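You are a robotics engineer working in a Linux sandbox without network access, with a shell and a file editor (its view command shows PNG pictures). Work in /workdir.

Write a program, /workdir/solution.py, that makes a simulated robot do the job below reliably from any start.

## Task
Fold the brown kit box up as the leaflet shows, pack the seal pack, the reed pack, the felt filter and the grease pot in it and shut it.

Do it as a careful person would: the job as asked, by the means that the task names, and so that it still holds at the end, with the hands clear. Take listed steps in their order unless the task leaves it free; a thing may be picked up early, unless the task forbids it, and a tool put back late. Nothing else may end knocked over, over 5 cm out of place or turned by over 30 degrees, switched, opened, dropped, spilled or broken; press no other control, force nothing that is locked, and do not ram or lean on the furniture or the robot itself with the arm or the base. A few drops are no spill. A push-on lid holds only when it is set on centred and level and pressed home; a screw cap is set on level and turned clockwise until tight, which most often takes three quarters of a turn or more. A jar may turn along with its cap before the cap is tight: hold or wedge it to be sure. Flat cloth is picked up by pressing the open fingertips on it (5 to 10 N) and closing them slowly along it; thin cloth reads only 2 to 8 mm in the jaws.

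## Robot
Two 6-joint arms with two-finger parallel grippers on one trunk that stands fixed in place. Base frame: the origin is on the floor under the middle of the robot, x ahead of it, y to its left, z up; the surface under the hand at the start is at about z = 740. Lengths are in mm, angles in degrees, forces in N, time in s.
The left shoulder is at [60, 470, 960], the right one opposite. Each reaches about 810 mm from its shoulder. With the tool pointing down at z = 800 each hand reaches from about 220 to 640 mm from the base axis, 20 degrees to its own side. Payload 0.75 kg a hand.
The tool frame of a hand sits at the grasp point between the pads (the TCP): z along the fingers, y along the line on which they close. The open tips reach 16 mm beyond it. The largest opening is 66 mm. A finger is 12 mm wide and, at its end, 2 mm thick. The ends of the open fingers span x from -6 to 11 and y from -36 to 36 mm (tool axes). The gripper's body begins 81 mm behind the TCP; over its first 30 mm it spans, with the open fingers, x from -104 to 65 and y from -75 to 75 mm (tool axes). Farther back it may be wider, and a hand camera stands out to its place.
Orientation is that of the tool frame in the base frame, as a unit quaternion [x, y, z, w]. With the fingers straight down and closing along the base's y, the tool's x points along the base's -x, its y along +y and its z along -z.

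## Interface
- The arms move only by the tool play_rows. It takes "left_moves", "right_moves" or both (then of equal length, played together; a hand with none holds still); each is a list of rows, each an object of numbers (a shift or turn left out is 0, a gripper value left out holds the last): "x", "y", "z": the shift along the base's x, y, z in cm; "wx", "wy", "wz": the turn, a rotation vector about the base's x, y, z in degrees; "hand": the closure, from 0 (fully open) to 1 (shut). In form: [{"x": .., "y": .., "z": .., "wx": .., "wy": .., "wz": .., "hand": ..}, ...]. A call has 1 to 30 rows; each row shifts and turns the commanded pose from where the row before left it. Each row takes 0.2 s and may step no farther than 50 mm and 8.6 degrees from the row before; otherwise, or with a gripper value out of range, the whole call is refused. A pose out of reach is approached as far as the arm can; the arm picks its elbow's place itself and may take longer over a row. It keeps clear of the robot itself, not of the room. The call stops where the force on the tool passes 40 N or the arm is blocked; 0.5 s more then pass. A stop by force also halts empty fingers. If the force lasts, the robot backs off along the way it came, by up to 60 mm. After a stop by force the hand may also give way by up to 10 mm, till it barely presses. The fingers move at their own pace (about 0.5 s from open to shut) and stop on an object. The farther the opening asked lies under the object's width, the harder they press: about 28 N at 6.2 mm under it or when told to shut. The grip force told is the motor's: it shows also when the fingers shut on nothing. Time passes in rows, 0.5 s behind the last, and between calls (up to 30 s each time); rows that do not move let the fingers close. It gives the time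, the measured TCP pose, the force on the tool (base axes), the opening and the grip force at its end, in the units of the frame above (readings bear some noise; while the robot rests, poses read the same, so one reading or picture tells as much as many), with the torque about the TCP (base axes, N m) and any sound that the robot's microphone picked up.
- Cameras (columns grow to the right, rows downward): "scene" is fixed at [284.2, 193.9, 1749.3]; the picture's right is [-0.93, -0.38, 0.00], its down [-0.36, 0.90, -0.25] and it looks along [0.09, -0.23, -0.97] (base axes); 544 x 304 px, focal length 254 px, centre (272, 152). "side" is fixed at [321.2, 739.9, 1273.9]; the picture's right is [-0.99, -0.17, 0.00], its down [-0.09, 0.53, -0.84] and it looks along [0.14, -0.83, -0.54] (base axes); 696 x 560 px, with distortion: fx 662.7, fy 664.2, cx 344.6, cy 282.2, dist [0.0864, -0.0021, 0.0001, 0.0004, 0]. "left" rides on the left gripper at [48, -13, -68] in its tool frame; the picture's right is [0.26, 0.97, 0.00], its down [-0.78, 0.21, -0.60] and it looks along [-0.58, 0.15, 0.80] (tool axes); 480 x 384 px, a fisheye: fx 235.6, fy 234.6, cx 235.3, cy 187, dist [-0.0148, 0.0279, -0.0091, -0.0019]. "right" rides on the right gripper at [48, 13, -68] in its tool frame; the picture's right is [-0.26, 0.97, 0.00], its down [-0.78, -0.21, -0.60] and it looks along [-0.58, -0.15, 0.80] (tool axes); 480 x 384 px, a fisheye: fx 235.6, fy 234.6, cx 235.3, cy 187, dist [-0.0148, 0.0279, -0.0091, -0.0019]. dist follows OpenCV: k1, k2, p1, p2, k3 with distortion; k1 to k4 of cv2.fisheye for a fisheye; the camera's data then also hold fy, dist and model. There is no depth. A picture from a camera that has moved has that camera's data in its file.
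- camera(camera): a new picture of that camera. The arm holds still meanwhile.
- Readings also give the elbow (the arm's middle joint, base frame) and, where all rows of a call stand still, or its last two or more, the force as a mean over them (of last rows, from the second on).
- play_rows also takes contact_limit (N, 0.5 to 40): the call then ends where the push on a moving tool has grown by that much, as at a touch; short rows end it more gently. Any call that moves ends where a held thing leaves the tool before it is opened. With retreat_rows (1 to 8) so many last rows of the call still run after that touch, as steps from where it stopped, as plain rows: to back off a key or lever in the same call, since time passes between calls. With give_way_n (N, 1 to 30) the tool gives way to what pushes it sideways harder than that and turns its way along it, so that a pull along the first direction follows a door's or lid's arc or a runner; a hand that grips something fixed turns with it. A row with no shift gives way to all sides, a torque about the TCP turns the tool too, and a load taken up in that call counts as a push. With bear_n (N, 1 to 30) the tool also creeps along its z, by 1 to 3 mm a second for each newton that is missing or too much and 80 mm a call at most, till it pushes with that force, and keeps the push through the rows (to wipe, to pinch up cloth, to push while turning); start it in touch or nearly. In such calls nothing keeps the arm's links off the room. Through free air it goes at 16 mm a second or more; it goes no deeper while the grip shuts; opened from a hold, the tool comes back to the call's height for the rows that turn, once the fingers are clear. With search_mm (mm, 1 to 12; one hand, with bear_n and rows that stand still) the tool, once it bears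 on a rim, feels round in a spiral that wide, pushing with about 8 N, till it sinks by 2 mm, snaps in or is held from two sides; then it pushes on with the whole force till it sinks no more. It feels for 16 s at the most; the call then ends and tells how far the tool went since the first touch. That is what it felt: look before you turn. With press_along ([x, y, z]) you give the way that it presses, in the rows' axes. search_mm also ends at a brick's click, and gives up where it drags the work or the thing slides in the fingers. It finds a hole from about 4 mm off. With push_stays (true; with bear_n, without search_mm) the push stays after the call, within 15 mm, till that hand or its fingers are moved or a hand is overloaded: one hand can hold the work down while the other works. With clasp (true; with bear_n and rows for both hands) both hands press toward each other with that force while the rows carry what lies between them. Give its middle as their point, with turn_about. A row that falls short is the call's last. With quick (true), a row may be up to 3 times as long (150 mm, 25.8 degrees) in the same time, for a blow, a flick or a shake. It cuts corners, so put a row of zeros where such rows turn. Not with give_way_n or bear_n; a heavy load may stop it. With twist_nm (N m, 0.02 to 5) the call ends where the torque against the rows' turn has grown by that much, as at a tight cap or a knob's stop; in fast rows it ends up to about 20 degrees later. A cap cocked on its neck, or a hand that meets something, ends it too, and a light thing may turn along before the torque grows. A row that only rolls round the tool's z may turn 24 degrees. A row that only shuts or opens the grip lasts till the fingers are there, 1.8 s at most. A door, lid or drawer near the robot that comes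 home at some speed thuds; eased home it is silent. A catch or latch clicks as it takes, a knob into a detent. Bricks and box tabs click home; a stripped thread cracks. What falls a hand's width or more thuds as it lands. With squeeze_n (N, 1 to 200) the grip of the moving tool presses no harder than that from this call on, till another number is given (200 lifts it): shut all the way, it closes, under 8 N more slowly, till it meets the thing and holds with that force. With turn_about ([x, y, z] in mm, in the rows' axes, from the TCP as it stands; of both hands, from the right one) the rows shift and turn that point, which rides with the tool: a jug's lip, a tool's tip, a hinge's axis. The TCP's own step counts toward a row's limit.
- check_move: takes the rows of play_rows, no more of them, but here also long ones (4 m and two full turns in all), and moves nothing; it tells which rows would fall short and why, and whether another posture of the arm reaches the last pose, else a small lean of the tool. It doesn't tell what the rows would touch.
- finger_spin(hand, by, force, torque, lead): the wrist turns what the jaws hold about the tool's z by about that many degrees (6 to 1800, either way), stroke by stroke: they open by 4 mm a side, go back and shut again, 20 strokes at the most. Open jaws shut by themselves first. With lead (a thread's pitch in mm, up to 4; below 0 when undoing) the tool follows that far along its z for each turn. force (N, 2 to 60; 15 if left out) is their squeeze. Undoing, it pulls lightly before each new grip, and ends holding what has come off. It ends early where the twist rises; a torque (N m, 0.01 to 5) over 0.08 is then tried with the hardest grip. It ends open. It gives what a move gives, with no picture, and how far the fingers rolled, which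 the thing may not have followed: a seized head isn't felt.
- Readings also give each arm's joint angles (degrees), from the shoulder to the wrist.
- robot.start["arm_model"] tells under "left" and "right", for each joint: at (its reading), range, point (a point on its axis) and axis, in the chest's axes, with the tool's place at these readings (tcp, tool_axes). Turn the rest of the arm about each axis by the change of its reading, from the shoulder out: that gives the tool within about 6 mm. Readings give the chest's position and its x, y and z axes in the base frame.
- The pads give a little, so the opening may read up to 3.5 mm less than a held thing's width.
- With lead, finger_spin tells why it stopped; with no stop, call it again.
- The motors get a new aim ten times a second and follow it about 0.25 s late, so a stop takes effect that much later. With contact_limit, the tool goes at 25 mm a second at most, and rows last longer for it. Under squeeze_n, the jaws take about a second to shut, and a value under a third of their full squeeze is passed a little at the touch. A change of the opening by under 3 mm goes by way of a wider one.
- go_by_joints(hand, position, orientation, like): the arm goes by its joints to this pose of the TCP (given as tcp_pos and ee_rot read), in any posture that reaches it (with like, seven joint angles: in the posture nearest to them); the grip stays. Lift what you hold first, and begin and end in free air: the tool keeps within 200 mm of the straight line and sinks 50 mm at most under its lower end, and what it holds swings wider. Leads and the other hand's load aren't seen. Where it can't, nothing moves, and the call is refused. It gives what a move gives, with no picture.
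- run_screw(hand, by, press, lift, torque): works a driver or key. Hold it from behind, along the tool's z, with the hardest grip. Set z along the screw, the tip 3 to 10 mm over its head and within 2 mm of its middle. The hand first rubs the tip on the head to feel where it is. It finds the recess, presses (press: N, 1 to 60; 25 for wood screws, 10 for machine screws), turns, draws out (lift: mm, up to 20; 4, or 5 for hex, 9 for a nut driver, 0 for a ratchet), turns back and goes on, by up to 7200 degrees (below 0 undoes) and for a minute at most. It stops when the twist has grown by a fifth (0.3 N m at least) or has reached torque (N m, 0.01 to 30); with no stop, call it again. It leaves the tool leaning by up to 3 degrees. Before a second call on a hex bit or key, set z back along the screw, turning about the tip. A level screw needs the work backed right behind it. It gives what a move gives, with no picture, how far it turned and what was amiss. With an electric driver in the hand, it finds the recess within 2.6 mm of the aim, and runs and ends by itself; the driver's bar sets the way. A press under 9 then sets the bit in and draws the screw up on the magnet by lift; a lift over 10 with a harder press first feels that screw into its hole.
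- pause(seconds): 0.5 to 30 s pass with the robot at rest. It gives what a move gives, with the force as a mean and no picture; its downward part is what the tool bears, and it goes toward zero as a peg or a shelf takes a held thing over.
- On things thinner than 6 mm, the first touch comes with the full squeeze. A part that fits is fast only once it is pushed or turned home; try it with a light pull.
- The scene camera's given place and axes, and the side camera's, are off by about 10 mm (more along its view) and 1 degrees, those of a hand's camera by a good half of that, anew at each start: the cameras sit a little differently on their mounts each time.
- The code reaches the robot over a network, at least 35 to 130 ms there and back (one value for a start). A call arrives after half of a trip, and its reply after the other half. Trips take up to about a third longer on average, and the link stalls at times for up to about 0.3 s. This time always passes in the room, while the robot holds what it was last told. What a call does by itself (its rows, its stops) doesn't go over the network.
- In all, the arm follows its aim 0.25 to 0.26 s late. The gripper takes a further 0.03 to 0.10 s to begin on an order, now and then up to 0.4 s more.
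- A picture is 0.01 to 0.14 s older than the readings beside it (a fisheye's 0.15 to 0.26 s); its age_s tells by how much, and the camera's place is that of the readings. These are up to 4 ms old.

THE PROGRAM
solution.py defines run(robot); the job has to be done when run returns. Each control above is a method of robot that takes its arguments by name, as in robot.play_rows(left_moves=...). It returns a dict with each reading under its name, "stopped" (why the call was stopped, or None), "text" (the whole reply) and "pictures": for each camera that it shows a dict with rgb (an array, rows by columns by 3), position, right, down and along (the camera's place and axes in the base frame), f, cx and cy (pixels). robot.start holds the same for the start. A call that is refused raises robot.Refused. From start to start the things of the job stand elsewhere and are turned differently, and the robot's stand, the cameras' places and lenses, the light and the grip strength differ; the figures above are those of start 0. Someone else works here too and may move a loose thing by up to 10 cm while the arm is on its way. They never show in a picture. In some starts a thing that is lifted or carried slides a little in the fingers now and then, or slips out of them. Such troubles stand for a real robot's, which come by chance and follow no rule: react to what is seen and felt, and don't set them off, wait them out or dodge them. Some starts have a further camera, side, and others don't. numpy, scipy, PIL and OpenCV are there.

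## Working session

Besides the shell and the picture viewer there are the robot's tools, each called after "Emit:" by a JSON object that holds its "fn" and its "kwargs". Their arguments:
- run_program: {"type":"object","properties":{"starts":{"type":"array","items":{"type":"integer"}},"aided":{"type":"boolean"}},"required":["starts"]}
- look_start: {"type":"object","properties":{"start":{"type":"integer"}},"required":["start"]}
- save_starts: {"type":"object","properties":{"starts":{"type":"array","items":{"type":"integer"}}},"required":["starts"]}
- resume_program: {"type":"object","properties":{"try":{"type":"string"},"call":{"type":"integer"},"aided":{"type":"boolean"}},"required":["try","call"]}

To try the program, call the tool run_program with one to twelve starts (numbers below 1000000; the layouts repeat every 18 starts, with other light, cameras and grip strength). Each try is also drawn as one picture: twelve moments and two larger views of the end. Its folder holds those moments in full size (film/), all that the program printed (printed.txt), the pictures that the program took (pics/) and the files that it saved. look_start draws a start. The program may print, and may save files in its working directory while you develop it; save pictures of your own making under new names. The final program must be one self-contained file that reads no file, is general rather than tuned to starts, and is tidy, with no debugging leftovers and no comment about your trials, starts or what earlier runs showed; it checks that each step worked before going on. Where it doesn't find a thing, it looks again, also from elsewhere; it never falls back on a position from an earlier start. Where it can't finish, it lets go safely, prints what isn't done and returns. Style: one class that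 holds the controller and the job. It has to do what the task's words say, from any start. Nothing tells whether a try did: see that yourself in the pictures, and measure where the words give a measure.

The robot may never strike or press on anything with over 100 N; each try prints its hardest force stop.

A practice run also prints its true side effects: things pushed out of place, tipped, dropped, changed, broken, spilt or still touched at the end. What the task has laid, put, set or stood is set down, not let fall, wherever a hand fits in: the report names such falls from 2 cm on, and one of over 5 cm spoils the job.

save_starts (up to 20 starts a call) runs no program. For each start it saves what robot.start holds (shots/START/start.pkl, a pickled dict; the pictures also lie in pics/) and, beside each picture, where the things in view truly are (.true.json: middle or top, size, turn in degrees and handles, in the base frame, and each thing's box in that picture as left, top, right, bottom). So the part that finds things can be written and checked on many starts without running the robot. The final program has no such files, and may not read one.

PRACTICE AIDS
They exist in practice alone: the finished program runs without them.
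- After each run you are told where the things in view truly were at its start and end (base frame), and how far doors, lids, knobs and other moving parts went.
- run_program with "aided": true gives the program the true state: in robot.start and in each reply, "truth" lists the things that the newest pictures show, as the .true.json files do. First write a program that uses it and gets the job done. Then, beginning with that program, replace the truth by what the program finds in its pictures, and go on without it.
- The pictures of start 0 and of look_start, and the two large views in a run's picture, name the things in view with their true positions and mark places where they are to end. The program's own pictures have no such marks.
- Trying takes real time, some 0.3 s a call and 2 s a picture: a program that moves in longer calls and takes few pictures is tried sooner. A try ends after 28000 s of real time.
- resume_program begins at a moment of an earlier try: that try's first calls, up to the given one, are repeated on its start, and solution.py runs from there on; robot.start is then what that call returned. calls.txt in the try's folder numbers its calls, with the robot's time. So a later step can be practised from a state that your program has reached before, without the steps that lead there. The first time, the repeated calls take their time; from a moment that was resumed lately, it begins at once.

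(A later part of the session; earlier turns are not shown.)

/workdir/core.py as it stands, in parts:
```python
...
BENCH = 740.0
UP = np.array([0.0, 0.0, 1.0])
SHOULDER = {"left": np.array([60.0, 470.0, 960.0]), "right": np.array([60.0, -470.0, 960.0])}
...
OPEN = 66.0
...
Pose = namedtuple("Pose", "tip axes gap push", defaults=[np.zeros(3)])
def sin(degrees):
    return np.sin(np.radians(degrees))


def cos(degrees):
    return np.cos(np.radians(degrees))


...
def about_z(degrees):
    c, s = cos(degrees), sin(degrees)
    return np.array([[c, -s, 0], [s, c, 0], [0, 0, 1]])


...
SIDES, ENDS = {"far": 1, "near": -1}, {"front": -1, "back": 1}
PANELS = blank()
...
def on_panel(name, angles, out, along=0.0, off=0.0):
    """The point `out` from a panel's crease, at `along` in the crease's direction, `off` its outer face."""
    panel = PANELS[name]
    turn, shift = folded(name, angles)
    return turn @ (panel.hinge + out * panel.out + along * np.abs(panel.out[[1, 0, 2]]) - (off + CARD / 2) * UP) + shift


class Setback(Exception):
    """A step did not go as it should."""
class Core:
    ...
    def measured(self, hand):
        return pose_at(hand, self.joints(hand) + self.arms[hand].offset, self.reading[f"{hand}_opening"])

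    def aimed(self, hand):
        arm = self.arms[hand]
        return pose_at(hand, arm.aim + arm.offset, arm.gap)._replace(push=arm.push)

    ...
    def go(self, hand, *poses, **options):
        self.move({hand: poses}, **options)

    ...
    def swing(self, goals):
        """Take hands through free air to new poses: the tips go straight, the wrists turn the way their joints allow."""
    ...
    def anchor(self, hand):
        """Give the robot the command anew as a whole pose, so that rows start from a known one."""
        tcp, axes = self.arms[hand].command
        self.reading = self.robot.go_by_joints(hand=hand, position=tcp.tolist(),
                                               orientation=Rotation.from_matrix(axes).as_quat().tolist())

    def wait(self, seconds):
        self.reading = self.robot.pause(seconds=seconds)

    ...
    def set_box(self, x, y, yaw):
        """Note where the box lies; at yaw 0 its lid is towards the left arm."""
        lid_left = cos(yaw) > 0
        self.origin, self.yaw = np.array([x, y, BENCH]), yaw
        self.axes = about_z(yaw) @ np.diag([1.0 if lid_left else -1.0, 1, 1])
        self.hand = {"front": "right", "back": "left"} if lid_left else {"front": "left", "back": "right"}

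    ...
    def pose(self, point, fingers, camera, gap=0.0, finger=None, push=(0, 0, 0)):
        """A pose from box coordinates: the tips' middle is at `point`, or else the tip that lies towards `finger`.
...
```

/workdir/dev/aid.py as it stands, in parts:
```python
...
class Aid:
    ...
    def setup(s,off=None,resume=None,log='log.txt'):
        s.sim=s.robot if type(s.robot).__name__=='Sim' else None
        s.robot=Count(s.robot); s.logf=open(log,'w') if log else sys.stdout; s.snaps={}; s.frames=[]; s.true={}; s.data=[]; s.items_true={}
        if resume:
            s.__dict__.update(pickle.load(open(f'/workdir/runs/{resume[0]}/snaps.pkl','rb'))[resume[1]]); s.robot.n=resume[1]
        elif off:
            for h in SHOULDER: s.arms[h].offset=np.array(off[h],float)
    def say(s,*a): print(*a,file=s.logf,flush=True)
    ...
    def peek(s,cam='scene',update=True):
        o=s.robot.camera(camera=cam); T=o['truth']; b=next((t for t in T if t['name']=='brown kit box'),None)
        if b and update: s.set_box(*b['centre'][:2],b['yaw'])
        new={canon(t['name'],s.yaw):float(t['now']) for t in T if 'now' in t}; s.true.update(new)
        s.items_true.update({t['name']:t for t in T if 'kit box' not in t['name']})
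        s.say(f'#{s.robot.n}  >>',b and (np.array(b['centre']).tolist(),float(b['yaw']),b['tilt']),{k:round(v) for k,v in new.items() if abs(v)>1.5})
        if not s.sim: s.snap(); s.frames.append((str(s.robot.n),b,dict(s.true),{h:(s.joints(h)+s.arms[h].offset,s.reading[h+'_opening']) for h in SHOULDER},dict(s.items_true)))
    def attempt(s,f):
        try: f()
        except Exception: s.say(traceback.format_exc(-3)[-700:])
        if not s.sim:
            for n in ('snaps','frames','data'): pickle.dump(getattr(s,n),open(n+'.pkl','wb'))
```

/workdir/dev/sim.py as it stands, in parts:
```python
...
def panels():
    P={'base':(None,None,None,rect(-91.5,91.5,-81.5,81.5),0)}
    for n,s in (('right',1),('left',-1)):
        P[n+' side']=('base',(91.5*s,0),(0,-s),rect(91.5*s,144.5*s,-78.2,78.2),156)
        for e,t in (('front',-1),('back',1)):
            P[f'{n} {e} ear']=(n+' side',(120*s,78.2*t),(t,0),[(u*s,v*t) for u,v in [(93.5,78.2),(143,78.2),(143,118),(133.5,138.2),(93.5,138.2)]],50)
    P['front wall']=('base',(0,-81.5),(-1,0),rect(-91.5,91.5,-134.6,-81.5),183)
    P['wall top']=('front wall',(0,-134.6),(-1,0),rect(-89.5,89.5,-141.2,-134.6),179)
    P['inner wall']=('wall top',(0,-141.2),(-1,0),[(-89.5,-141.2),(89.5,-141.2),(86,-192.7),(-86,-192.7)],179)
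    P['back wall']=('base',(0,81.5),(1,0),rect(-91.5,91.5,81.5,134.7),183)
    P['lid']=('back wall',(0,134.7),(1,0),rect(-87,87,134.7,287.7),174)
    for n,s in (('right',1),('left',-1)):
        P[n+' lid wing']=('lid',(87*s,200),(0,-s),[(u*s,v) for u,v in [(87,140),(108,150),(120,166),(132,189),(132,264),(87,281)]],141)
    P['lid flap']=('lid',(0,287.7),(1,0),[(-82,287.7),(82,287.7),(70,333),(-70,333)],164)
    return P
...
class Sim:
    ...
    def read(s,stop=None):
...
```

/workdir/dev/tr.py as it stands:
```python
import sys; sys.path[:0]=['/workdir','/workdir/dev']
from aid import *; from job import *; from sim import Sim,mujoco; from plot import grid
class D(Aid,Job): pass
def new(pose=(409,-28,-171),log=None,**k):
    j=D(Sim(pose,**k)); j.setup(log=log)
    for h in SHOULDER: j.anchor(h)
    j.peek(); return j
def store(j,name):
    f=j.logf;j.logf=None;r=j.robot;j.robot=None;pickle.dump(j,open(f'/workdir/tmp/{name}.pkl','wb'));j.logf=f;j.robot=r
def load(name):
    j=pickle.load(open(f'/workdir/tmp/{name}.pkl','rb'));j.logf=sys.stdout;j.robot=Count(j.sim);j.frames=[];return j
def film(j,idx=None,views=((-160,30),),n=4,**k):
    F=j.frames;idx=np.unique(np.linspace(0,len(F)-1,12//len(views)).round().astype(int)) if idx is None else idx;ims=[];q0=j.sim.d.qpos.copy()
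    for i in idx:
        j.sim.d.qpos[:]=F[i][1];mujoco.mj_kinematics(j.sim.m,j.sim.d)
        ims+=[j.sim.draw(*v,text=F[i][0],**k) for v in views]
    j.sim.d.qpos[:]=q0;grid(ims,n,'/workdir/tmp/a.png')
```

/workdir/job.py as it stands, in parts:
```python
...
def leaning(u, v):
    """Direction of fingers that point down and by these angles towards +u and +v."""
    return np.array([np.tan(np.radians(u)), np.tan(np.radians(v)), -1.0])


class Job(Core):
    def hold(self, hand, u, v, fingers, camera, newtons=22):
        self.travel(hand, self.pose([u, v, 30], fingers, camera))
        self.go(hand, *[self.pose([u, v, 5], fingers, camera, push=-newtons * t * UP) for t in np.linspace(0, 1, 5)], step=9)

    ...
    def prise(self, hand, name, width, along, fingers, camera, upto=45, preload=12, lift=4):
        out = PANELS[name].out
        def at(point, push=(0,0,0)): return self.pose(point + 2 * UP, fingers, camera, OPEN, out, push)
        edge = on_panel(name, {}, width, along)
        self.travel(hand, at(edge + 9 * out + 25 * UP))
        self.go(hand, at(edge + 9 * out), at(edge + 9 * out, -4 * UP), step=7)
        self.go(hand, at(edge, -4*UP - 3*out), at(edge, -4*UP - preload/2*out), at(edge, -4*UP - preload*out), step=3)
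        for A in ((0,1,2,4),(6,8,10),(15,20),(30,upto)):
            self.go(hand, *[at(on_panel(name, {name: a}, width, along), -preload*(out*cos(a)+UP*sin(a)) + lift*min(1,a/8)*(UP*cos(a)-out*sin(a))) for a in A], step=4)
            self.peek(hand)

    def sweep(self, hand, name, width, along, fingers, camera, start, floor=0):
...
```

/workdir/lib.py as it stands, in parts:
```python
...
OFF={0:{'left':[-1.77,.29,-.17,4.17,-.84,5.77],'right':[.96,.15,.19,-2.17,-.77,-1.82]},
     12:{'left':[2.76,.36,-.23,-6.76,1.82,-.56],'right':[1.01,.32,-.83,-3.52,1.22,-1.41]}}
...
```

Emit:
{"fn": "run_program", "kwargs": {"starts": [12], "aided": true}}

```text
start 12: the program ran to its end; ended at 77 s after 40 calls; force stops 0; side effects: kit box lid is still touched; picture: runs/025_start12/film.png
truly, at the start (base frame, mm): brown kit box middle [409.0, -28.0, 741.0], turned -171.0 degrees; seal pack middle [495.0, 354.0, 750.0], turned -125.0 degrees; brown kit box inside top [409.0, -30.0, 743.0], turned -171.0 degrees; reed pack middle [653.0, 356.0, 749.0], turned -38.0 degrees; felt filter middle [459.0, -431.0, 750.0], turned 19.0 degrees; grease pot middle [387.0, -447.0, 750.0], turned -8.0 degrees; brown kit box inner wall middle [383.0, 137.0, 741.0], turned to -0.0 degrees (shut 90.0, open 0.0); brown kit box wall top middle [388.0, 108.0, 741.0], turned to -0.0 degrees (shut 90.0, open 0.0); brown kit box front wall middle [392.0, 79.0, 741.0], turned to -0.0 degrees (shut 90.0, open 0.0); brown kit box right front ear middle [276.0, 59.0, 741.0], turned to -0.0 degrees (shut 90.0, open 0.0); brown kit box right back ear middle [309.0, -153.0, 741.0], turned to 0.0 degrees (shut 90.0, open 0.0); brown kit box right side middle [292.0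, -47.0, 741.0], turned to 0.0 degrees (shut 90.0, open 0.0); brown kit box left front ear middle [509.0, 96.0, 741.0], turned to -0.0 degrees (shut 90.0, open 0.0); brown kit box right lid wing middle [337.0, -257.0, 741.0], turned to 0.0 degrees (shut 90.0, open 0.0); brown kit box back wall middle [426.0, -135.0, 741.0], turned to -0.0 degrees (shut 90.0, open 0.0); brown kit box lid middle [442.0, -237.0, 741.0], turned to 0.0 degrees (shut 90.0, open 0.0)
truly, at the end (base frame, mm): brown kit box middle [414.0, -22.0, 742.0], turned -171.0 degrees; seal pack middle [495.0, 354.0, 750.0], turned -125.0 degrees; brown kit box inside top [415.0, -23.0, 743.0], turned -171.0 degrees; reed pack middle [653.0, 356.0, 749.0], turned -38.0 degrees; felt filter middle [459.0, -431.0, 750.0], turned 19.0 degrees; grease pot middle [387.0, -447.0, 750.0], turned -8.0 degrees; brown kit box wall top middle [392.0, 115.0, 741.0], turned to 0.1 degrees (shut 90.0, open 0.0); brown kit box lid middle [448.0, -230.0, 741.0], turned to 0.0 degrees (shut 90.0, open 0.0); brown kit box front wall middle [397.0, 85.0, 741.0], turned to -0.0 degrees (shut 90.0, open 0.0); brown kit box inner wall middle [387.0, 144.0, 742.0], turned to 0.0 degrees (shut 90.0, open 0.0); brown kit box back wall middle [432.0, -129.0, 741.0], turned to -0.0 degrees (shut 90.0, open 0.0); brown kit box left lid wing middle [555.0, -216.0, 742.0], turned to 0.1 degrees (shut 90.0, open 0.0); brown kit box left front ear middle [513.0, 103.0, 742.0], turned to 0.0 degrees (shut 90.0, open 0.0); brown kit box left back ear middle [548.0, -109.0, 742.0], turned to 0.0 degrees (shut 90.0, open 0.0); brown kit box lid flap middle [464.0, -327.0, 742.0], turned to 0.1 degrees (shut 90.0, open 0.0); brown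 kit box right lid wing middle [343.0, -251.0, 742.0], turned to 0.1 degrees (shut 90.0, open 0.0)
truly, parts that move: brown kit box inner wall turns from 90 (shut) to 0 (open) degrees: -0 at the start, -0 to -0 on the way, 0 at the end; brown kit box wall top turns from 90 (shut) to 0 (open) degrees: -0 at the start, -0 to 0.1 on the way, 0.1 at the end; brown kit box front wall turns from 90 (shut) to 0 (open) degrees: -0 at the start, -0 to -0 on the way, -0 at the end; brown kit box right front ear turns from 90 (shut) to 0 (open) degrees: -0 at the start, -0 to -0 on the way, 0 at the end; brown kit box right back ear turns from 90 (shut) to 0 (open) degrees: 0 at the start, 0 to 0 on the way, 0 at the end; brown kit box right side turns from 90 (shut) to 0 (open) degrees: 0 at the start, 0 to 0 on the way, 0 at the end; brown kit box left front ear turns from 90 (shut) to 0 (open) degrees: -0 at the start, -0 to -0 on the way, 0 at the end; brown kit box right lid wing turns from 90 (shut) to 0 (open) degrees: 0 at the start, 0 to 0.1 on the way, 0.1 at the end
```

```bash
cd /workdir && ./L
```

```text
#3  >> ([409.0, -28.0, 741.0], -171.0, 0) {}
#4 7s travel:20 B [  2. -12.  88.] e [ 1.9 -2.2 -2.1] f [-6.  5.  3.] g0
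#5 9s travel:21 B [ -3. -10.  27.] e [-2.6 -0.1 -2.9] f [ 2. -0.  3.] g0
#6 11s hold:12 B [  1. -13.   7.] e [ 0.8 -3.1  2. ] f [ 4. -1. 20.] g0
#7 16s travel:20 F [121. -31.  88.] e [ 0.4  0.2 -2.4] f [-11. -13.   2.] g66
#8 18s travel:21 F [121. -32.  27.] e [ 0.2 -0.6 -5. ] f [-3. -4.  3.] g66
#9 20s prise:28 F [124. -31.   2.] e [ 2.7  0.4 -4.2] f [-5. -5.  3.] g66
#10 22s prise:29 F [111. -33.   3.] e [-0.6 -1.9 -3.3] f [14.  6. -2.] g66
#11 23s prise:31 F [111. -34.   6.] e [-0.7 -2.4 -4.1] f [17. 10. -6.] g66
#12  >> ([409.0, -28.0, 741.0], -171.0, 0) {'far side': 4}
#13 25s prise:31 F [111. -34.  12.] e [-0.4 -2.4 -4.2] f [19. 13. -8.] g66
#14  >> ([409.0, -28.0, 741.0], -171.0, 0) {'far side': 10}
#15 26s prise:31 F [ 92. -27.  15.] e [-17.7   4.4 -10. ] f [ 9. 11. -7.] g66
#16  >> ([409.0, -28.0, 741.0], -171.0, 0) {}
#17 29s prise:31 F [ 81. -32.  23.] e [-16.3   0.  -22. ] f [12. 14. -6.] g66
#18  >> ([409.0, -28.0, 741.0], -171.0, 0) {}
#19 31s sweep:40 F [124. -47.   7.] e [ 2.1 -0.  -1.7] f [-8. -8.  4.] g66
#20  >> ([409.0, -28.0, 741.0], -171.0, 0) {}
#21 34s sweep:42 F [ 74. -44.  44.] e [-4.3  2.3 -0.6] f [11. 13. -4.] g66
#22  >> ([409.0, -28.0, 741.0], -171.0, 0) {}
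#23 37s sweep:44 F [ 22. -48.  23.] e [-4.6 -1.  -9.8] f [ 6. 10. -2.] g66
#24  >> ([409.0, -28.0, 741.0], -171.0, 0) {}
#26 55s sweep:47 F [ 91. -46.  93.] e [1.  0.5 1. ] f [-1. -1. -5.] g66
#27  >> ([409.0, -28.0, 741.0], -171.0, 0) {}
#28 57s travel:17 B [ -0. -13.   8.] e [-0.4 -2.9  0.8] f [-2.  1. -5.] g0
#29 58s travel:19 B [ -0. -13.  91.] e [-0.1 -3.  -1.4] f [-2.  0. -6.] g0
#30 61s travel:20 B [  1. 198.  88.] e [ 1.  -2.4 -1.8] f [ 9. -4. -4.] g0
#31 63s travel:21 B [ -1. 201.  29.] e [-1.2  1.4 -1. ] f [ 3. -1.  4.] g0
#32 65s hold:12 B [ -2. 200.   5.] e [-1.7  0.4 -0.5] f [-2. -0. 10.] g0
#33 68s travel:20 F [   1. -110.   89.] e [ 0.9 -0.3 -1.4] f [ 7. 12. -2.] g0
#34 70s travel:21 F [  -1. -108.   28.] e [-1.   1.9 -1.8] f [2. 2. 4.] g0
#35 72s hold:12 F [  -2. -110.    1.] e [-2.   0.4 -4. ] f [1. 5. 4.] g0
#36  >> ([409.0, -28.0, 742.0], -171.0, 0) {}
#37 74s f:19 F [  27. -106.    0.] e [-2.6 -0.7 -4.6] f [ -7. -11.   3.] g0
#37 74s f:19 B [ 28. 203.   5.] e [-1.7 -1.4  0.1] f [-12.   3.   6.] g0
#38  >> ([414.0, -28.0, 742.0], -171.0, 0) {}
#39 77s f:19 F [  25. -135.    1.] e [-4.   0.7 -4.2] f [ 5. 11. -2.] g0
#39 77s f:19 B [ 31. 177.   5.] e [ 1.1  3.  -0.2] f [-10.   6.   6.] g0
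#40  >> ([414.0, -22.0, 742.0], -171.0, 0) {}
```

```bash
cd /workdir && python3 - <<'E'
s=open('job.py').read()
s=s.replace("for A in ((0,1,2,4),(6,8,10),(15,20),(30,upto)):","for A in ((0,2,4,7,10,14,18,22,26),(32,38,upto)):").replace("for a in A], step=4)","for a in A], step=7)")
open('job.py','w').write(s)
E
cat > solution.py <<'E'
import sys; sys.path[:0]=['/workdir','/workdir/dev']
from aid import *; from job import *
class D(Aid,Job): pass
def run(robot):
    j=D(robot); j.setup(OFF[12])
    def f():
        for h in SHOULDER: j.anchor(h)
        j.peek()
        F,B=j.hand['front'],j.hand['back'];s=1
        j.hold(B, 0, -10, leaning(8, -30), [0, -1, 0],28)
        fingers = about_z(-6*s) @ leaning(-s * (8 if s > 0 else 2), 30)
        camera = about_z(-6*s) @ [0, 1, 0]
        for p in (12,16,20,24):
            j.say('preload',p)
            j.prise(F, "far side", 53, -35, fingers, camera,preload=p)
            if j.true['far side']>20: break
        j.sweep(F, "far side", 53, -50, fingers, camera, 17)
    j.attempt(f)
E
```

```text
(no output)
```

Emit:
{"fn": "run_program", "kwargs": {"starts": [12], "aided": true}}

```text
start 12: the program ran to its end; ended at 80 s after 43 calls; force stops 0; side effects: kit box is still touched; picture: runs/026_start12/film.png
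truly, at the start (base frame, mm): brown kit box middle [409.0, -28.0, 741.0], turned -171.0 degrees; seal pack middle [495.0, 354.0, 750.0], turned -125.0 degrees; brown kit box inside top [409.0, -30.0, 743.0], turned -171.0 degrees; reed pack middle [653.0, 356.0, 749.0], turned -38.0 degrees; felt filter middle [459.0, -431.0, 750.0], turned 19.0 degrees; grease pot middle [387.0, -447.0, 750.0], turned -8.0 degrees; brown kit box inner wall middle [383.0, 137.0, 741.0], turned to -0.0 degrees (shut 90.0, open 0.0); brown kit box wall top middle [388.0, 108.0, 741.0], turned to -0.0 degrees (shut 90.0, open 0.0); brown kit box front wall middle [392.0, 79.0, 741.0], turned to -0.0 degrees (shut 90.0, open 0.0); brown kit box right front ear middle [276.0, 59.0, 741.0], turned to -0.0 degrees (shut 90.0, open 0.0); brown kit box right back ear middle [309.0, -153.0, 741.0], turned to 0.0 degrees (shut 90.0, open 0.0); brown kit box right side middle [292.0, -47.0, 741.0], turned to 0.0 degrees (shut 90.0, open 0.0); brown kit box left front ear middle [509.0, 96.0, 741.0], turned to -0.0 degrees (shut 90.0, open 0.0); brown kit box right lid wing middle [337.0, -257.0, 741.0], turned to 0.0 degrees (shut 90.0, open 0.0); brown kit box back wall middle [426.0, -135.0, 741.0], turned to -0.0 degrees (shut 90.0, open 0.0); brown kit box lid middle [442.0, -237.0, 741.0], turned to 0.0 degrees (shut 90.0, open 0.0)
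truly, at the end (base frame, mm): brown kit box middle [409.0, -28.0, 741.0], turned -171.0 degrees; seal pack middle [495.0, 354.0, 750.0], turned -125.0 degrees; brown kit box inside top [409.0, -30.0, 743.0], turned -171.0 degrees; reed pack middle [653.0, 356.0, 749.0], turned -38.0 degrees; felt filter middle [459.0, -431.0, 750.0], turned 19.0 degrees; grease pot middle [387.0, -447.0, 750.0], turned -8.0 degrees; brown kit box left front ear middle [487.0, 94.0, 768.0], turned to -1.4 degrees (shut 90.0, open 0.0); brown kit box left side middle [503.0, -13.0, 768.0], turned to 80.3 degrees (shut 90.0, open 0.0); brown kit box front wall middle [391.0, 79.0, 741.0], turned to 0.0 degrees (shut 90.0, open 0.0); brown kit box back wall middle [426.0, -135.0, 741.0], turned to 0.1 degrees (shut 90.0, open 0.0); brown kit box right side middle [292.0, -47.0, 742.0], turned to 0.0 degrees (shut 90.0, open 0.0); brown kit box wall top middle [387.0, 108.0, 742.0], turned to -0.0 degrees (shut 90.0, open 0.0); brown kit box left back ear middle [521.0, -119.0, 767.0], turned to -1.4 degrees (shut 90.0, open 0.0); brown kit box right front ear middle [275.0, 59.0, 742.0], turned to -0.0 degrees (shut 90.0, open 0.0); brown kit box right back ear middle [309.0, -153.0, 742.0], turned to 0.1 degrees (shut 90.0, open 0.0); brown kit box inner wall middle [382.0, 137.0, 742.0], turned to -0.0 degrees (shut 90.0, open 0.0)
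truly, parts that move: brown kit box inner wall turns from 90 (shut) to 0 (open) degrees: -0 at the start, -0 to -0 on the way, -0 at the end; brown kit box wall top turns from 90 (shut) to 0 (open) degrees: -0 at the start, -0 to -0 on the way, -0 at the end; brown kit box front wall turns from 90 (shut) to 0 (open) degrees: -0 at the start, -0 to -0 on the way, 0 at the end; brown kit box right front ear turns from 90 (shut) to 0 (open) degrees: -0 at the start, -0 to -0 on the way, -0 at the end; brown kit box right back ear turns from 90 (shut) to 0 (open) degrees: 0 at the start, 0 to 0.1 on the way, 0.1 at the end; brown kit box right side turns from 90 (shut) to 0 (open) degrees: 0 at the start, 0 to 0 on the way, 0 at the end; brown kit box left front ear turns from 90 (shut) to 0 (open) degrees: -0 at the start, -1.7 to -0 on the way, -1.4 at the end; brown kit box right lid wing turns from 90 (shut) to 0 (open) degrees: 0 at the start, 0 to 0 on the way, 0 at the end
```

```bash
cd /workdir && ./L | grep -v travel
```

```text
#3  >> ([409.0, -28.0, 741.0], -171.0, 0) {}
#6 11s hold:12 B [  1. -13.   7.] e [ 0.9 -2.8  1.9] f [ 5. -1. 26.] g0
preload 12
#9 20s prise:28 F [124. -31.   5.] e [ 3.1  0.8 -1.5] f [3. 4. 2.] g66
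#10 22s prise:29 F [112. -34.   3.] e [-0.3 -2.5 -3.6] f [17.  9. -2.] g66
#11 24s prise:31 F [ 91. -27.  17.] e [-16.2   4.4 -13.1] f [12. 13. -5.] g66
#12  >> ([409.0, -28.0, 741.0], -171.0, 0) {}
#13 26s prise:31 F [ 80. -33.  24.] e [-17.3  -1.  -20.1] f [12. 13. -5.] g66
#14  >> ([409.0, -28.0, 741.0], -171.0, 0) {}
preload 16
#19 34s prise:28 F [123. -32.   3.] e [ 1.5 -0.8 -4.1] f [-5. -5.  4.] g66
#20 35s prise:29 F [111. -34.   3.] e [-0.7 -2.1 -3.7] f [15.  6. -4.] g66
#21 38s prise:31 F [107. -34.  24.] e [-0.2 -2.6 -6.2] f [24. 17. -4.] g66
#22  >> ([409.0, -28.0, 741.0], -171.0, 0) {'far side': 23}
#23 40s prise:31 F [ 78. -33.  17.] e [-19.6  -1.2 -27.6] f [11. 13. -6.] g66
#24  >> ([409.0, -28.0, 741.0], -171.0, 0) {'far side': 6}
preload 20
#29 47s prise:28 F [124. -32.   4.] e [ 2.8 -0.  -2.4] f [ 0. -0.  3.] g66
#30 49s prise:29 F [110. -32.   2.] e [-2.1 -0.5 -4.2] f [27. 15. -3.] g66
#31 52s prise:31 F [105. -32.  23.] e [-2.5 -0.6 -7. ] f [22. 16. -3.] g66
#32  >> ([409.0, -28.0, 741.0], -171.0, 0) {'far side': 28}
#33 53s prise:31 F [ 92. -38.  27.] e [ -5.9  -6.4 -17.8] f [18. 10. -1.] g66
#34  >> ([409.0, -28.0, 741.0], -171.0, 0) {'far side': 49}
#35 56s sweep:40 F [124. -47.   9.] e [ 1.5 -0.  -0.2] f [-7. -7.  3.] g66
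#36  >> ([409.0, -28.0, 741.0], -171.0, 0) {'far side': 21}
#37 59s sweep:42 F [ 79. -46.  39.] e [ 0.4  0.5 -5.5] f [14. 13. -7.] g66
#38  >> ([409.0, -28.0, 741.0], -171.0, 0) {'far side': 66}
#39 62s sweep:44 F [ 30. -48.  33.] e [ 3.1 -1.5  0.2] f [10.  8.  0.] g66
#40  >> ([409.0, -28.0, 741.0], -171.0, 0) {'far side': 135}
#42 80s sweep:47 F [ 92. -45.  91.] e [ 2.3  1.2 -1.5] f [-2. -1. -5.] g66
#43  >> ([409.0, -28.0, 741.0], -171.0, 0) {'far side': 80}
```

```bash
cd /workdir && cat > job.py <<'E'
from core import *


def leaning(u, v):
    """Direction of fingers that point down and by these angles towards +u and +v."""
    return np.array([np.tan(np.radians(u)), np.tan(np.radians(v)), -1.0])


U, V = np.eye(3)[:2]


class Job(Core):
    def hold(self, hand, u, v, fingers, camera, newtons=28):
        self.travel(hand, self.pose([u, v, 25], fingers, camera))
        self.go(hand, *[self.pose([u, v, 5], fingers, camera, push=-newtons * t * UP) for t in np.linspace(0, 1, 5)], step=9)

    def rise(self, hand, height=90):
        now = self.aimed(hand)
        poses = [now._replace(push=now.push * t, tip=now.tip + (1 - t) * 2 * UP) for t in (0.66, 0.33, 0)] if now.push.any() else []
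        if now.tip[2] < BENCH + height - 5:
            poses.append(Pose(np.r_[now.tip[:2], BENCH + height], now.axes, now.gap))
        if poses:
            self.go(hand, *poses)

    def travel(self, hand, goal, height=90):
        self.rise(hand, height)
        self.swing({hand: goal._replace(tip=np.r_[goal.tip[:2], max(goal.tip[2], BENCH + height)])})
        if goal.tip[2] < BENCH + height:
            self.go(hand, goal)

    def lag(self, hand):
        return self.axes.T @ (self.measured(hand).tip - self.aimed(hand).tip)

    def fold_up(self, hand, name, width, along, fingers, camera, upto=142, preload=20, lift=4, first=26):
        out = PANELS[name].out

        def at(point, push=(0, 0, 0)):
            return self.pose(point + UP, fingers, camera, OPEN, out, push)

        def on_edge(a, strut, below=0.0, lift=lift):
            radial, normal = out * cos(a) + UP * sin(a), UP * cos(a) - out * sin(a)
            return at(on_panel(name, {name: a}, width, along) - below * (UP if a < 90 else radial),
                      lift * min(1, a / 8) * normal - strut * radial)

        edge = on_panel(name, {}, width, along)
        def engage(preload):
            self.go(hand, at(edge + 10 * out + 12 * UP), at(edge + 10 * out), at(edge + 10 * out, -5 * UP), step=7)
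            self.go(hand, *[at(edge, -4 * UP - push * out) for push in (3, preload / 2, preload)], step=3.5)

        for attempt in range(4):
            self.travel(hand, at(edge + 10 * out + 25 * UP), 90 if attempt == 0 else 45)
            engage(preload)
            self.go(hand, *[on_edge(a, preload) for a in first * np.linspace(0, 1, 9) ** 1.3], step=9)
            self.peek(hand)
            if self.lag(hand) @ out > -0.45 * preload:
                break
        else:
            raise Setback("no lift")
        self.go(hand, on_edge(first, preload / 2), on_edge(first, 0), at(edge + 10 * out + width * sin(first) * UP))
        self.peek(hand)
        engage(0.8 * preload)
        self.go(hand, *[on_edge(a, np.interp(a, [30, 70], [0.8 * preload, 0]), np.interp(a, [7, 50], [6, 12]))
                        for a in np.linspace(7, 70, 12)], step=9)
        self.peek(hand)
        self.go(hand, *[on_edge(a, 0, 12) for a in np.linspace(70, upto, 8)], on_edge(upto, 0, 12, 2 * lift), step=9)
        self.peek(hand)
        self.wait(18)
        rest = on_panel(name, {name: 0.55 * upto}, width - 10, along)
        self.go(hand, on_edge(0.8 * upto, 0, 12, 0), at(rest + 4 * out), at(rest + 15 * out + 45 * UP), step=15)
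        self.peek(hand)

    def side(self, side):
        F, B, s = self.hand["front"], self.hand["back"], SIDES[side]
        self.hold(B, 0, 0, leaning(8, -30), -V)
        self.fold_up(F, f"{side} side", 53, -42, about_z(-6 * s) @ leaning(-7 * s, 30), about_z(-6 * s) @ V)

    def carry(self, x, y):
        F, B = self.hand["front"], self.hand["back"]
        self.travel(B, self.pose([0, 150, 120], leaning(8, -30), -V))
        def at(gap, up=0):
            return self.pose([96, -20, 25 + up], leaning(0, 25), V, gap)
        self.travel(F, at(40))
        self.go(F, at(0), at(0), at(0))
        self.set_box(x, y if F == "left" else -y, 180 if F == "left" else 0)
        self.go(F, at(0), step=8, turn=2)
        self.go(F, at(40), at(40), at(40), at(40, 65))
        self.peek(F)

    def ear(self, end, side):
        hand, s, t, name = self.hand[end], SIDES[side], ENDS[end], f"{side} {end} ear"
        def at(a, off, push=0):
            angles = {name: a, f"{side} side": 84}
            point = on_panel(name, angles, 44, 118 * s, off)
            return self.pose(point, leaning(5, -10 * t), -t * V, push=push * (on_panel(name, angles, 44, 118 * s, off - 1) - point))
        self.travel(hand, at(0, 28))
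        self.go(hand, *[at(a, 12, 1.5) for a in np.linspace(0, 140, 12)], at(140, 12, 4), step=12)
        self.peek(hand)
        self.wait(15)
        self.go(hand, at(110, 14), at(80, 20))
        self.rise(hand)
        self.peek(hand)

    def ears(self, end):
        t = ENDS[end]
        self.hold(self.hand["back" if end == "front" else "front"], 0, -45 * t, leaning(8, 25 * t), t * V, 15)
        for side in SIDES:
            self.ear(end, side)
E
cat > /tmp/t.py <<'E'
import sys; sys.path[:0]=['/workdir/dev']
from tr import *
j=new(mu=.7,mub=.7); j.quiet=1
def f():
    j.side('far'); j.carry(440,50); j.side('near'); store(j,'sides'); j.rise(j.hand['front']); j.ears('front'); store(j,'ears')
j.attempt(f); film(j)
E
python3 /tmp/t.py | cut -c1-170
```

```text
#3  >> ([409.0, -28.0, 741.5], -171.0, 0) {}
#12  >> ([409.2, -26.9, 741.4], -170.9, 0) {'far side': 22}
#14  >> ([409.2, -26.9, 741.4], -170.9, 0) {'far side': 9}
#18  >> ([408.9, -26.9, 741.4], -170.8, 0) {'far side': 69}
#20  >> ([408.9, -26.9, 741.4], -170.8, 0) {'far side': 127, 'far front ear': -6, 'far back ear': -7}
#23  >> ([408.8, -26.9, 741.4], -170.8, 0) {'far side': 76}
#31  >> ([441.4, 50.7, 741.5], 179.5, 0) {'far side': 76}
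#40  >> ([443.6, 51.8, 741.4], 179.2, 0) {'near side': 24, 'far side': 76}
#42  >> ([443.7, 51.8, 741.4], 179.2, 0) {'near side': 9, 'far side': 76}
#46  >> ([444.0, 51.8, 741.4], 179.2, 0) {'near side': 72, 'far side': 76}
#48  >> ([444.2, 51.7, 741.4], 179.1, 0) {'near side': 135, 'near front ear': -15, 'near back ear': -17, 'far side': 76}
#51  >> ([444.3, 51.7, 741.4], 179.1, 0) {'near side': 80, 'near front ear': -8, 'near back ear': -10, 'far side': 76}
#59  >> ([444.3, 52.0, 741.5], 179.2, 0) {'near side': 80, 'near front ear': -8, 'near back ear': -10, 'far side': 125, 'far front ear': -5, 'far back ear': -5}
#63  >> ([436.8, 55.1, 741.5], -176.3, 0) {'near side': 80, 'near front ear': -8, 'near back ear': -10, 'far side': 76}
  range left [ -49.5   21.7   97.5   -6.    25.8 -138.8] [ -43.3   33.1  121.6   -3.7   38.6 -131.9]
  ** ["the force on the tool passed its limit {'left': array([-25. ,  28.3,  21. ]), 'right': array([-4.3, -8.5, 29.8])}"]
Traceback (most recent call last):
  File "/workdir/core.py", line 232, in move
    self.play(tracks, **options)
    ~~~~~~~~~^^^^^^^^^^^^^^^^^^^
  File "/workdir/dev/aid.py", line 31, in play
    try: super().play(tracks,**o)
         ~~~~~~~~~~~~^^^^^^^^^^^^
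  File "/workdir/core.py", line 217, in play
    raise Setback(f"a move was stopped: {self.reading['stopped']}")
core.Setback: a move was stopped: the force on the tool passed its limit {'left': array([-25. ,  28.3,  21. ]), 'right': array([-4.3, -8.5, 29.8])}
```

View /workdir/tmp/a.png

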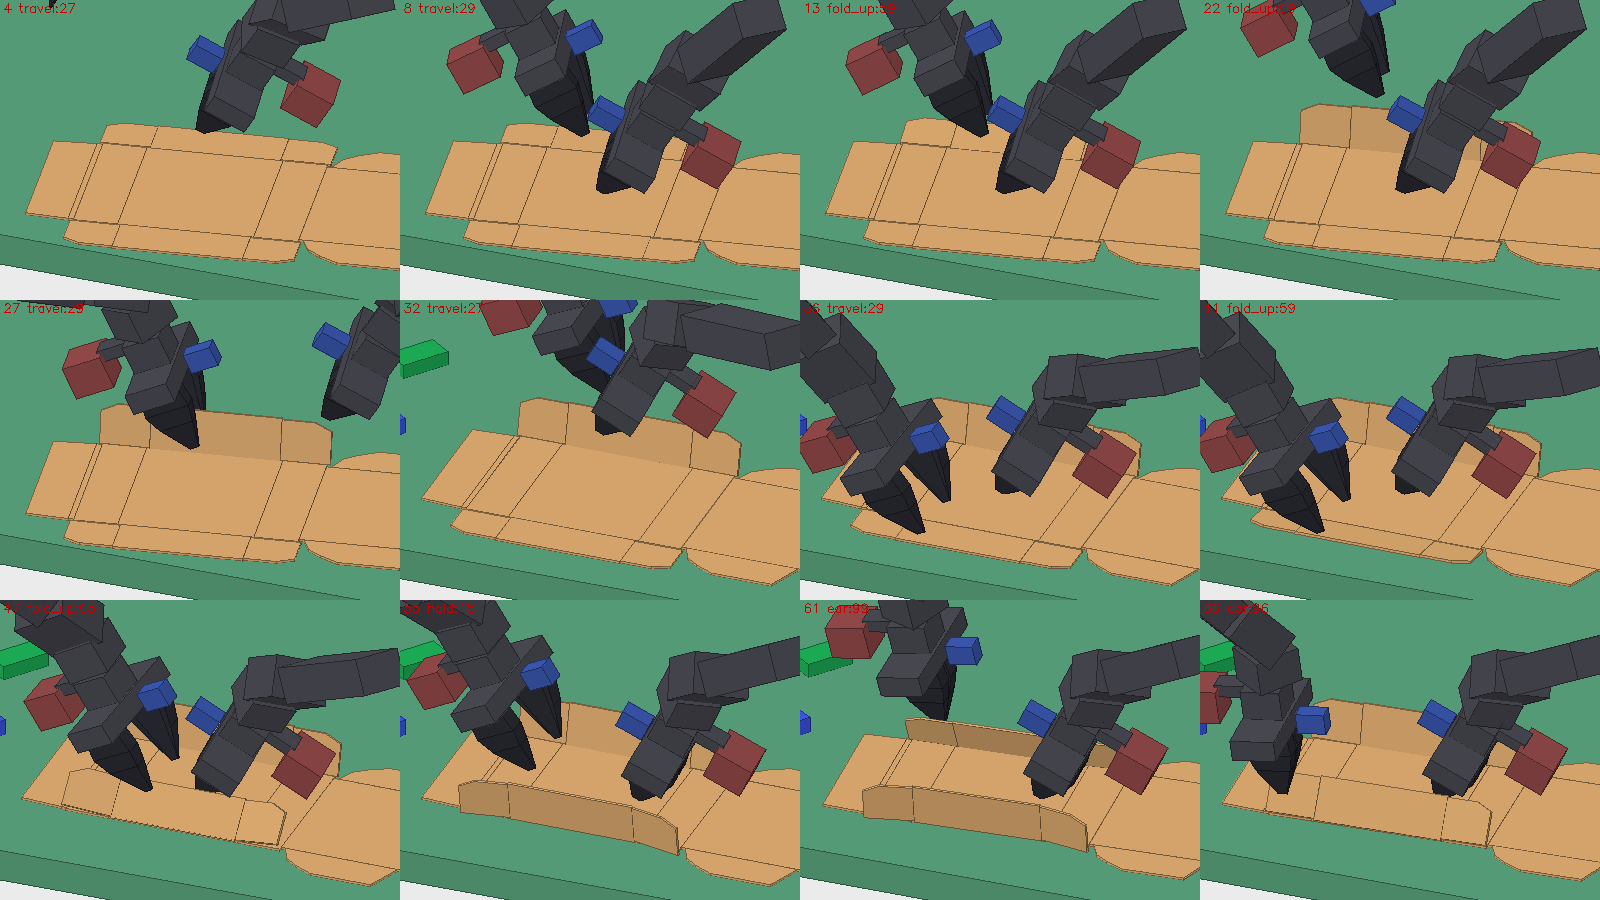

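```bash
cd /workdir && sed -i 's/(93.5,78.2),(143,78.2),(143,118),(133.5,138.2),(93.5,138.2)/(95,78.2),(143,78.2),(143,118),(133.5,138.2),(95,138.2)/' dev/sim.py && cat >> job.py <<'E'

    def twist_ear(self, end, side):
        hand, s, t, name = self.hand[end], SIDES[side], ENDS[end], f"{side} {end} ear"
        def at(a, gap, up=0, push=0):
            angles = {name: a, f"{side} side": 84}
            point = on_panel(name, angles, 44, 118 * s, -1.5)
            along = (on_panel(name, angles, 0, 118 * s, -1.5) - point) * [1, 1, 0]
            return self.pose(point + up * UP, leaning(0, -4 * t), along, gap, push=push * (on_panel(name, angles, 44, 118 * s, -2.5) - point))
        self.travel(hand, at(0, 40))
        self.go(hand, *[at(a, 12, push=1.5) for a in np.linspace(0, 142, 12)], at(142, 5, push=2), step=12, turn=7)
        self.peek(hand)
        self.wait(15)
        self.go(hand, at(120, 20), at(100, 30), at(80, 30), at(80, 30, 65))
        self.peek(hand)
E
cat > /tmp/t.py <<'E'
import sys; sys.path[:0]=['/workdir/dev']
from tr import *
j=new(mu=.7,mub=.7); j.quiet=1
def f():
    j.side('far'); j.carry(440,50); j.side('near'); store(j,'sides'); j.frames=[]
    j.hold(j.hand['back'], 0, 50, leaning(8, -30), -V, 15); j.twist_ear('front','far'); j.twist_ear('front','near'); store(j,'ears')
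j.attempt(f); film(j)
E
python3 /tmp/t.py | cut -c1-170 | tail -n +12
```

```text
#51  >> ([446.4, 49.8, 741.4], -179.9, 0) {'near side': 84, 'far side': 83}
  range left [ -38.7   48.3   44.5   -3.8   62.6 -173.9] [-30.3  59.7  66.9  -3.3  73.3 179.1]
Traceback (most recent call last):
  File "/workdir/core.py", line 232, in move
    self.play(tracks, **options)
    ~~~~~~~~~^^^^^^^^^^^^^^^^^^^
  File "/workdir/dev/aid.py", line 31, in play
    try: super().play(tracks,**o)
         ~~~~~~~~~~~~^^^^^^^^^^^^
  File "/workdir/core.py", line 206, in play
    raise Setback(f"the {hand} arm cannot reach")
core.Setback: the left arm cannot reach
```

```bash
cd /workdir && sed -i 's/- point) \* \[1, 1, 0\]/- point) * [-s, -s, 0]/' job.py && cat > /tmp/t.py <<'E'
import sys; sys.path[:0]=['/workdir/dev']
from tr import *
j=load('sides')
def f():
    j.hold(j.hand['back'], 0, 100, leaning(8, -30), -V, 15); j.twist_ear('front','far'); j.twist_ear('front','near'); store(j,'ears')
j.attempt(f); film(j)
E
python3 /tmp/t.py | cut -c1-170 
cat > solution.py <<'E'
import sys; sys.path[:0]=['/workdir','/workdir/dev']
from aid import *; from job import *
class D(Aid,Job): pass
def run(robot):
    j=D(robot); j.setup(OFF[12])
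    def f():
        for h in SHOULDER: j.anchor(h)
        j.peek()
        j.side('far'); j.carry(440,50); j.side('near')
        j.hold(j.hand['back'], 0, 100, leaning(8, -30), -V, 15); j.twist_ear('front','far'); j.twist_ear('front','near'); j.peek('side')
    j.attempt(f)
E
```

```text
#9  >> ([447.2, 50.8, 741.5], -179.8, 0) {'near side': 83, 'far side': 88, 'far front ear': 140}
#12  >> ([447.3, 50.7, 741.5], -179.8, 0) {'near side': 83, 'far side': 83, 'far front ear': 83}
#16  >> ([447.3, 50.7, 741.5], -179.8, 0) {'near side': 86, 'near front ear': 140, 'far side': 83, 'far front ear': 83}
#19  >> ([447.3, 50.7, 741.5], -179.8, 0) {'near side': 84, 'near front ear': 83, 'far side': 83, 'far front ear': 83}
```

Emit:
{"fn": "run_program", "kwargs": {"starts": [12], "aided": true}}

```text
start 12: the program ran to its end; ended at 205 s after 71 calls; force stops 0; side effects: kit box back is still touched; picture: runs/027_start12/film.png
truly, at the start (base frame, mm): brown kit box middle [409.0, -28.0, 741.0], turned -171.0 degrees; seal pack middle [495.0, 354.0, 750.0], turned -125.0 degrees; brown kit box inside top [409.0, -30.0, 743.0], turned -171.0 degrees; reed pack middle [653.0, 356.0, 749.0], turned -38.0 degrees; felt filter middle [459.0, -431.0, 750.0], turned 19.0 degrees; grease pot middle [387.0, -447.0, 750.0], turned -8.0 degrees; brown kit box inner wall middle [383.0, 137.0, 741.0], turned to -0.0 degrees (shut 90.0, open 0.0); brown kit box wall top middle [388.0, 108.0, 741.0], turned to -0.0 degrees (shut 90.0, open 0.0); brown kit box front wall middle [392.0, 79.0, 741.0], turned to -0.0 degrees (shut 90.0, open 0.0); brown kit box right front ear middle [276.0, 59.0, 741.0], turned to -0.0 degrees (shut 90.0, open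 0.0); brown kit box right back ear middle [309.0, -153.0, 741.0], turned to 0.0 degrees (shut 90.0, open 0.0); brown kit box right side middle [292.0, -47.0, 741.0], turned to 0.0 degrees (shut 90.0, open 0.0); brown kit box left front ear middle [509.0, 96.0, 741.0], turned to -0.0 degrees (shut 90.0, open 0.0); brown kit box right lid wing middle [337.0, -257.0, 741.0], turned to 0.0 degrees (shut 90.0, open 0.0); brown kit box back wall middle [426.0, -135.0, 741.0], turned to -0.0 degrees (shut 90.0, open 0.0); brown kit box lid middle [442.0, -237.0, 741.0], turned to 0.0 degrees (shut 90.0, open 0.0)
truly, at the end (base frame, mm): brown kit box middle [449.0, 47.0, 741.0], turned -180.0 degrees; seal pack middle [495.0, 354.0, 750.0], turned -125.0 degrees; brown kit box inside top [449.0, 46.0, 743.0], turned -180.0 degrees; reed pack middle [653.0, 356.0, 749.0], turned -38.0 degrees; felt filter middle [459.0, -431.0, 750.0], turned 19.0 degrees; grease pot middle [387.0, -447.0, 750.0], turned -8.0 degrees; brown kit box back wall middle [449.0, -61.0, 741.0], turned to 0.0 degrees (shut 90.0, open 0.0); brown kit box right front ear middle [381.0, 128.0, 772.0], turned to 83.6 degrees (shut 90.0, open 0.0); brown kit box right back ear middle [353.0, -61.0, 768.0], turned to -0.5 degrees (shut 90.0, open 0.0); brown kit box left back ear middle [547.0, -60.0, 767.0], turned to -1.1 degrees (shut 90.0, open 0.0); brown kit box lid middle [450.0, -164.0, 741.0], turned to -0.0 degrees (shut 90.0, open 0.0); brown kit box front wall middle [448.0, 156.0, 742.0], turned to -0.0 degrees (shut 90.0, open 0.0); brown kit box wall top middle [448.0, 186.0, 742.0], turned to -0.0 degrees (shut 90.0, open 0.0); brown kit box right side middle [353.0, 47.0, 768.0],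 turned to 81.5 degrees (shut 90.0, open 0.0); brown kit box left front ear middle [516.0, 128.0, 774.0], turned to 85.9 degrees (shut 90.0, open 0.0); brown kit box inner wall middle [448.0, 215.0, 742.0], turned to -0.0 degrees (shut 90.0, open 0.0)
truly, parts that move: brown kit box inner wall turns from 90 (shut) to 0 (open) degrees: -0 at the start, -0 to -0 on the way, -0 at the end; brown kit box wall top turns from 90 (shut) to 0 (open) degrees: -0 at the start, -0 to -0 on the way, -0 at the end; brown kit box front wall turns from 90 (shut) to 0 (open) degrees: -0 at the start, -0 to 0.2 on the way, -0 at the end; brown kit box right front ear turns from 90 (shut) to 0 (open) degrees: -0 at the start, -14.9 to 140.3 on the way, 83.6 at the end; brown kit box right back ear turns from 90 (shut) to 0 (open) degrees: 0 at the start, -14.8 to 0.1 on the way, -0.5 at the end; brown kit box right side turns from 90 (shut) to 0 (open) degrees: 0 at the start, 0 to 141.8 on the way, 81.5 at the end; brown kit box left front ear turns from 90 (shut) to 0 (open) degrees: -0 at the start, -4.6 to 144.1 on the way, 85.9 at the end; brown kit box right lid wing turns from 90 (shut) to 0 (open) degrees: 0 at the start, 0 to 0 on the way, 0 at the end
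```

```bash
cd /workdir && ./L | grep -v -e travel -e rise
```

```text
#3  >> ([409.0, -28.0, 741.0], -171.0, 0) {}
#6 11s hold:15 B [ 0. -2.  7.] e [ 0.4 -2.3  1.6] f [ 1.  2. 29.] g0
#9 19s engage:47 F [125. -37.   3.] e [ 2.6  1.2 -2.1] f [3. 3. 3.] g66
#10 21s engage:48 F [111. -41.   2.] e [-0.6 -2.8 -2.6] f [19.  7. -1.] g66
#11 24s fold_up:53 F [108. -44.  16.] e [  0.9  -5.2 -12.2] f [25. 15. -6.] g66
#12  >> ([408.0, -27.0, 741.0], -170.0, 0) {'far side': 16}
#13 25s fold_up:59 F [121. -42.  28.] e [-0.9 -3.  -0.6] f [-10. -13.   2.] g66
#14  >> ([408.0, -27.0, 741.0], -170.0, 0) {'far side': 2}
#15 27s engage:47 F [123. -41.   2.] e [ 0.8 -2.  -2.9] f [-12. -13.   5.] g66
#16 29s engage:48 F [111. -41.   2.] e [-0.7 -2.2 -2.8] f [14.  6. -2.] g66
#17 32s fold_up:62 F [ 85. -40.  47.] e [ 6.3 -1.9  2.9] f [15. 10. -4.] g66
#18  >> ([408.0, -27.0, 741.0], -170.0, 0) {'far side': 61}
#19 35s fold_up:65 F [ 29. -40.  33.] e [ 1.2 -0.9 -0.2] f [9. 8. 2.] g66
#20  >> ([408.0, -27.0, 741.0], -170.0, 0) {'far side': 135}
#22 56s fold_up:69 F [ 85. -38.  90.] e [ 1.2  0.7 -3.2] f [-2. -2. -6.] g66
#23  >> ([407.0, -27.0, 741.0], -170.0, 0) {'far side': 81}
#28 67s carry:83 F [ 94. -20.  22.] e [-2.   0.4 -2.7] f [2. 0. 8.] g2
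#29 70s carry:85 F [ 95. -19.  22.] e [-0.6  1.2 -3.3] f [-15. -10.   4.] g2
#30 72s carry:86 F [ 98. -19.  88.] e [ 2.3  0.8 -1.8] f [-1. -2. -6.] g40
#31  >> ([446.0, 48.0, 742.0], -180.0, 0) {'far side': 82}
#34 80s hold:15 B [-1. -3.  7.] e [-1.2 -3.4  2. ] f [ 4. -5. 21.] g0
#37 88s engage:47 F [-122.  -38.    3.] e [-0.3  0.9 -1.6] f [-6. -6.  6.] g66
#38 90s engage:48 F [-114.  -36.    3.] e [-2.   2.3 -1.7] f [-22. -14.  14.] g66
#39 93s fold_up:53 F [-111.  -36.   20.] e [-3.7  2.2 -8.6] f [-15.  -2.  -6.] g66
#40  >> ([447.0, 48.0, 741.0], -180.0, 0) {'near side': 20, 'far side': 81}
#41 94s fold_up:59 F [-121.  -39.   24.] e [ 1.3 -0.7 -4. ] f [ 7.  6. -6.] g66
#42  >> ([447.0, 47.0, 741.0], -180.0, 0) {'near side': 4, 'far side': 81}
#43 96s engage:47 F [-120.  -38.    3.] e [ 1.5  1.  -1.6] f [-5. -7.  6.] g66
#44 98s engage:48 F [-114.  -38.    3.] e [-1.7  1.  -2. ] f [-19. -14.  13.] g66
#45 101s fold_up:62 F [-81. -35.  44.] e [-2.3  3.9  0.2] f [-9. -4.  0.] g66
#46  >> ([448.0, 47.0, 741.0], -180.0, 0) {'near side': 70, 'far side': 81}
#47 104s fold_up:65 F [-30. -37.  32.] e [-2.9  2.  -1. ] f [-14.  -9.  10.] g66
#48  >> ([448.0, 47.0, 741.0], -180.0, 0) {'near side': 140, 'near front ear': -9, 'far side': 81, 'near back ear': -9}
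#50 126s fold_up:69 F [-85. -39.  92.] e [-0.4 -0.3 -1.7] f [ 7.  7. -5.] g66
#51  >> ([448.0, 47.0, 741.0], -180.0, 0) {'near side': 84, 'far side': 81}
#55 134s hold:15 B [ 1. 99.  7.] e [ 0.9 -1.4  1.6] f [-3.  3. 13.] g0
#59 152s twist_ear:117 F [ 69. -43.  27.] e [ 1.8  0.4 -3.4] f [-15. -15.   1.] g6
#60  >> ([448.0, 47.0, 741.0], -180.0, 0) {'far front ear': 142, 'far side': 79, 'near side': 84}
#62 171s twist_ear:120 F [ 54. -84.  96.] e [ 2.5  1.9 -1.8] f [-2. -1. -6.] g30
#63  >> ([448.0, 47.0, 741.0], -180.0, 0) {'far front ear': 86, 'far side': 78, 'near side': 84}
#66 185s twist_ear:117 F [-67. -41.  28.] e [ 0.5  2.3 -2.5] f [-2. -4.  2.] g6
#67  >> ([448.0, 47.0, 741.0], -180.0, 0) {'near front ear': 139, 'near side': 84, 'far front ear': 86, 'far side': 78}
#69 205s twist_ear:120 F [-48. -86.  95.] e [ 2.9 -0.1 -2.6] f [-1. -1. -6.] g30
#70  >> ([449.0, 47.0, 741.0], -180.0, 0) {'near front ear': 84, 'near side': 82, 'far front ear': 86}
#71  >> ([449.0, 47.0, 741.0], -180.0, 0) {'near front ear': 84, 'near side': 82, 'far front ear': 86}
```

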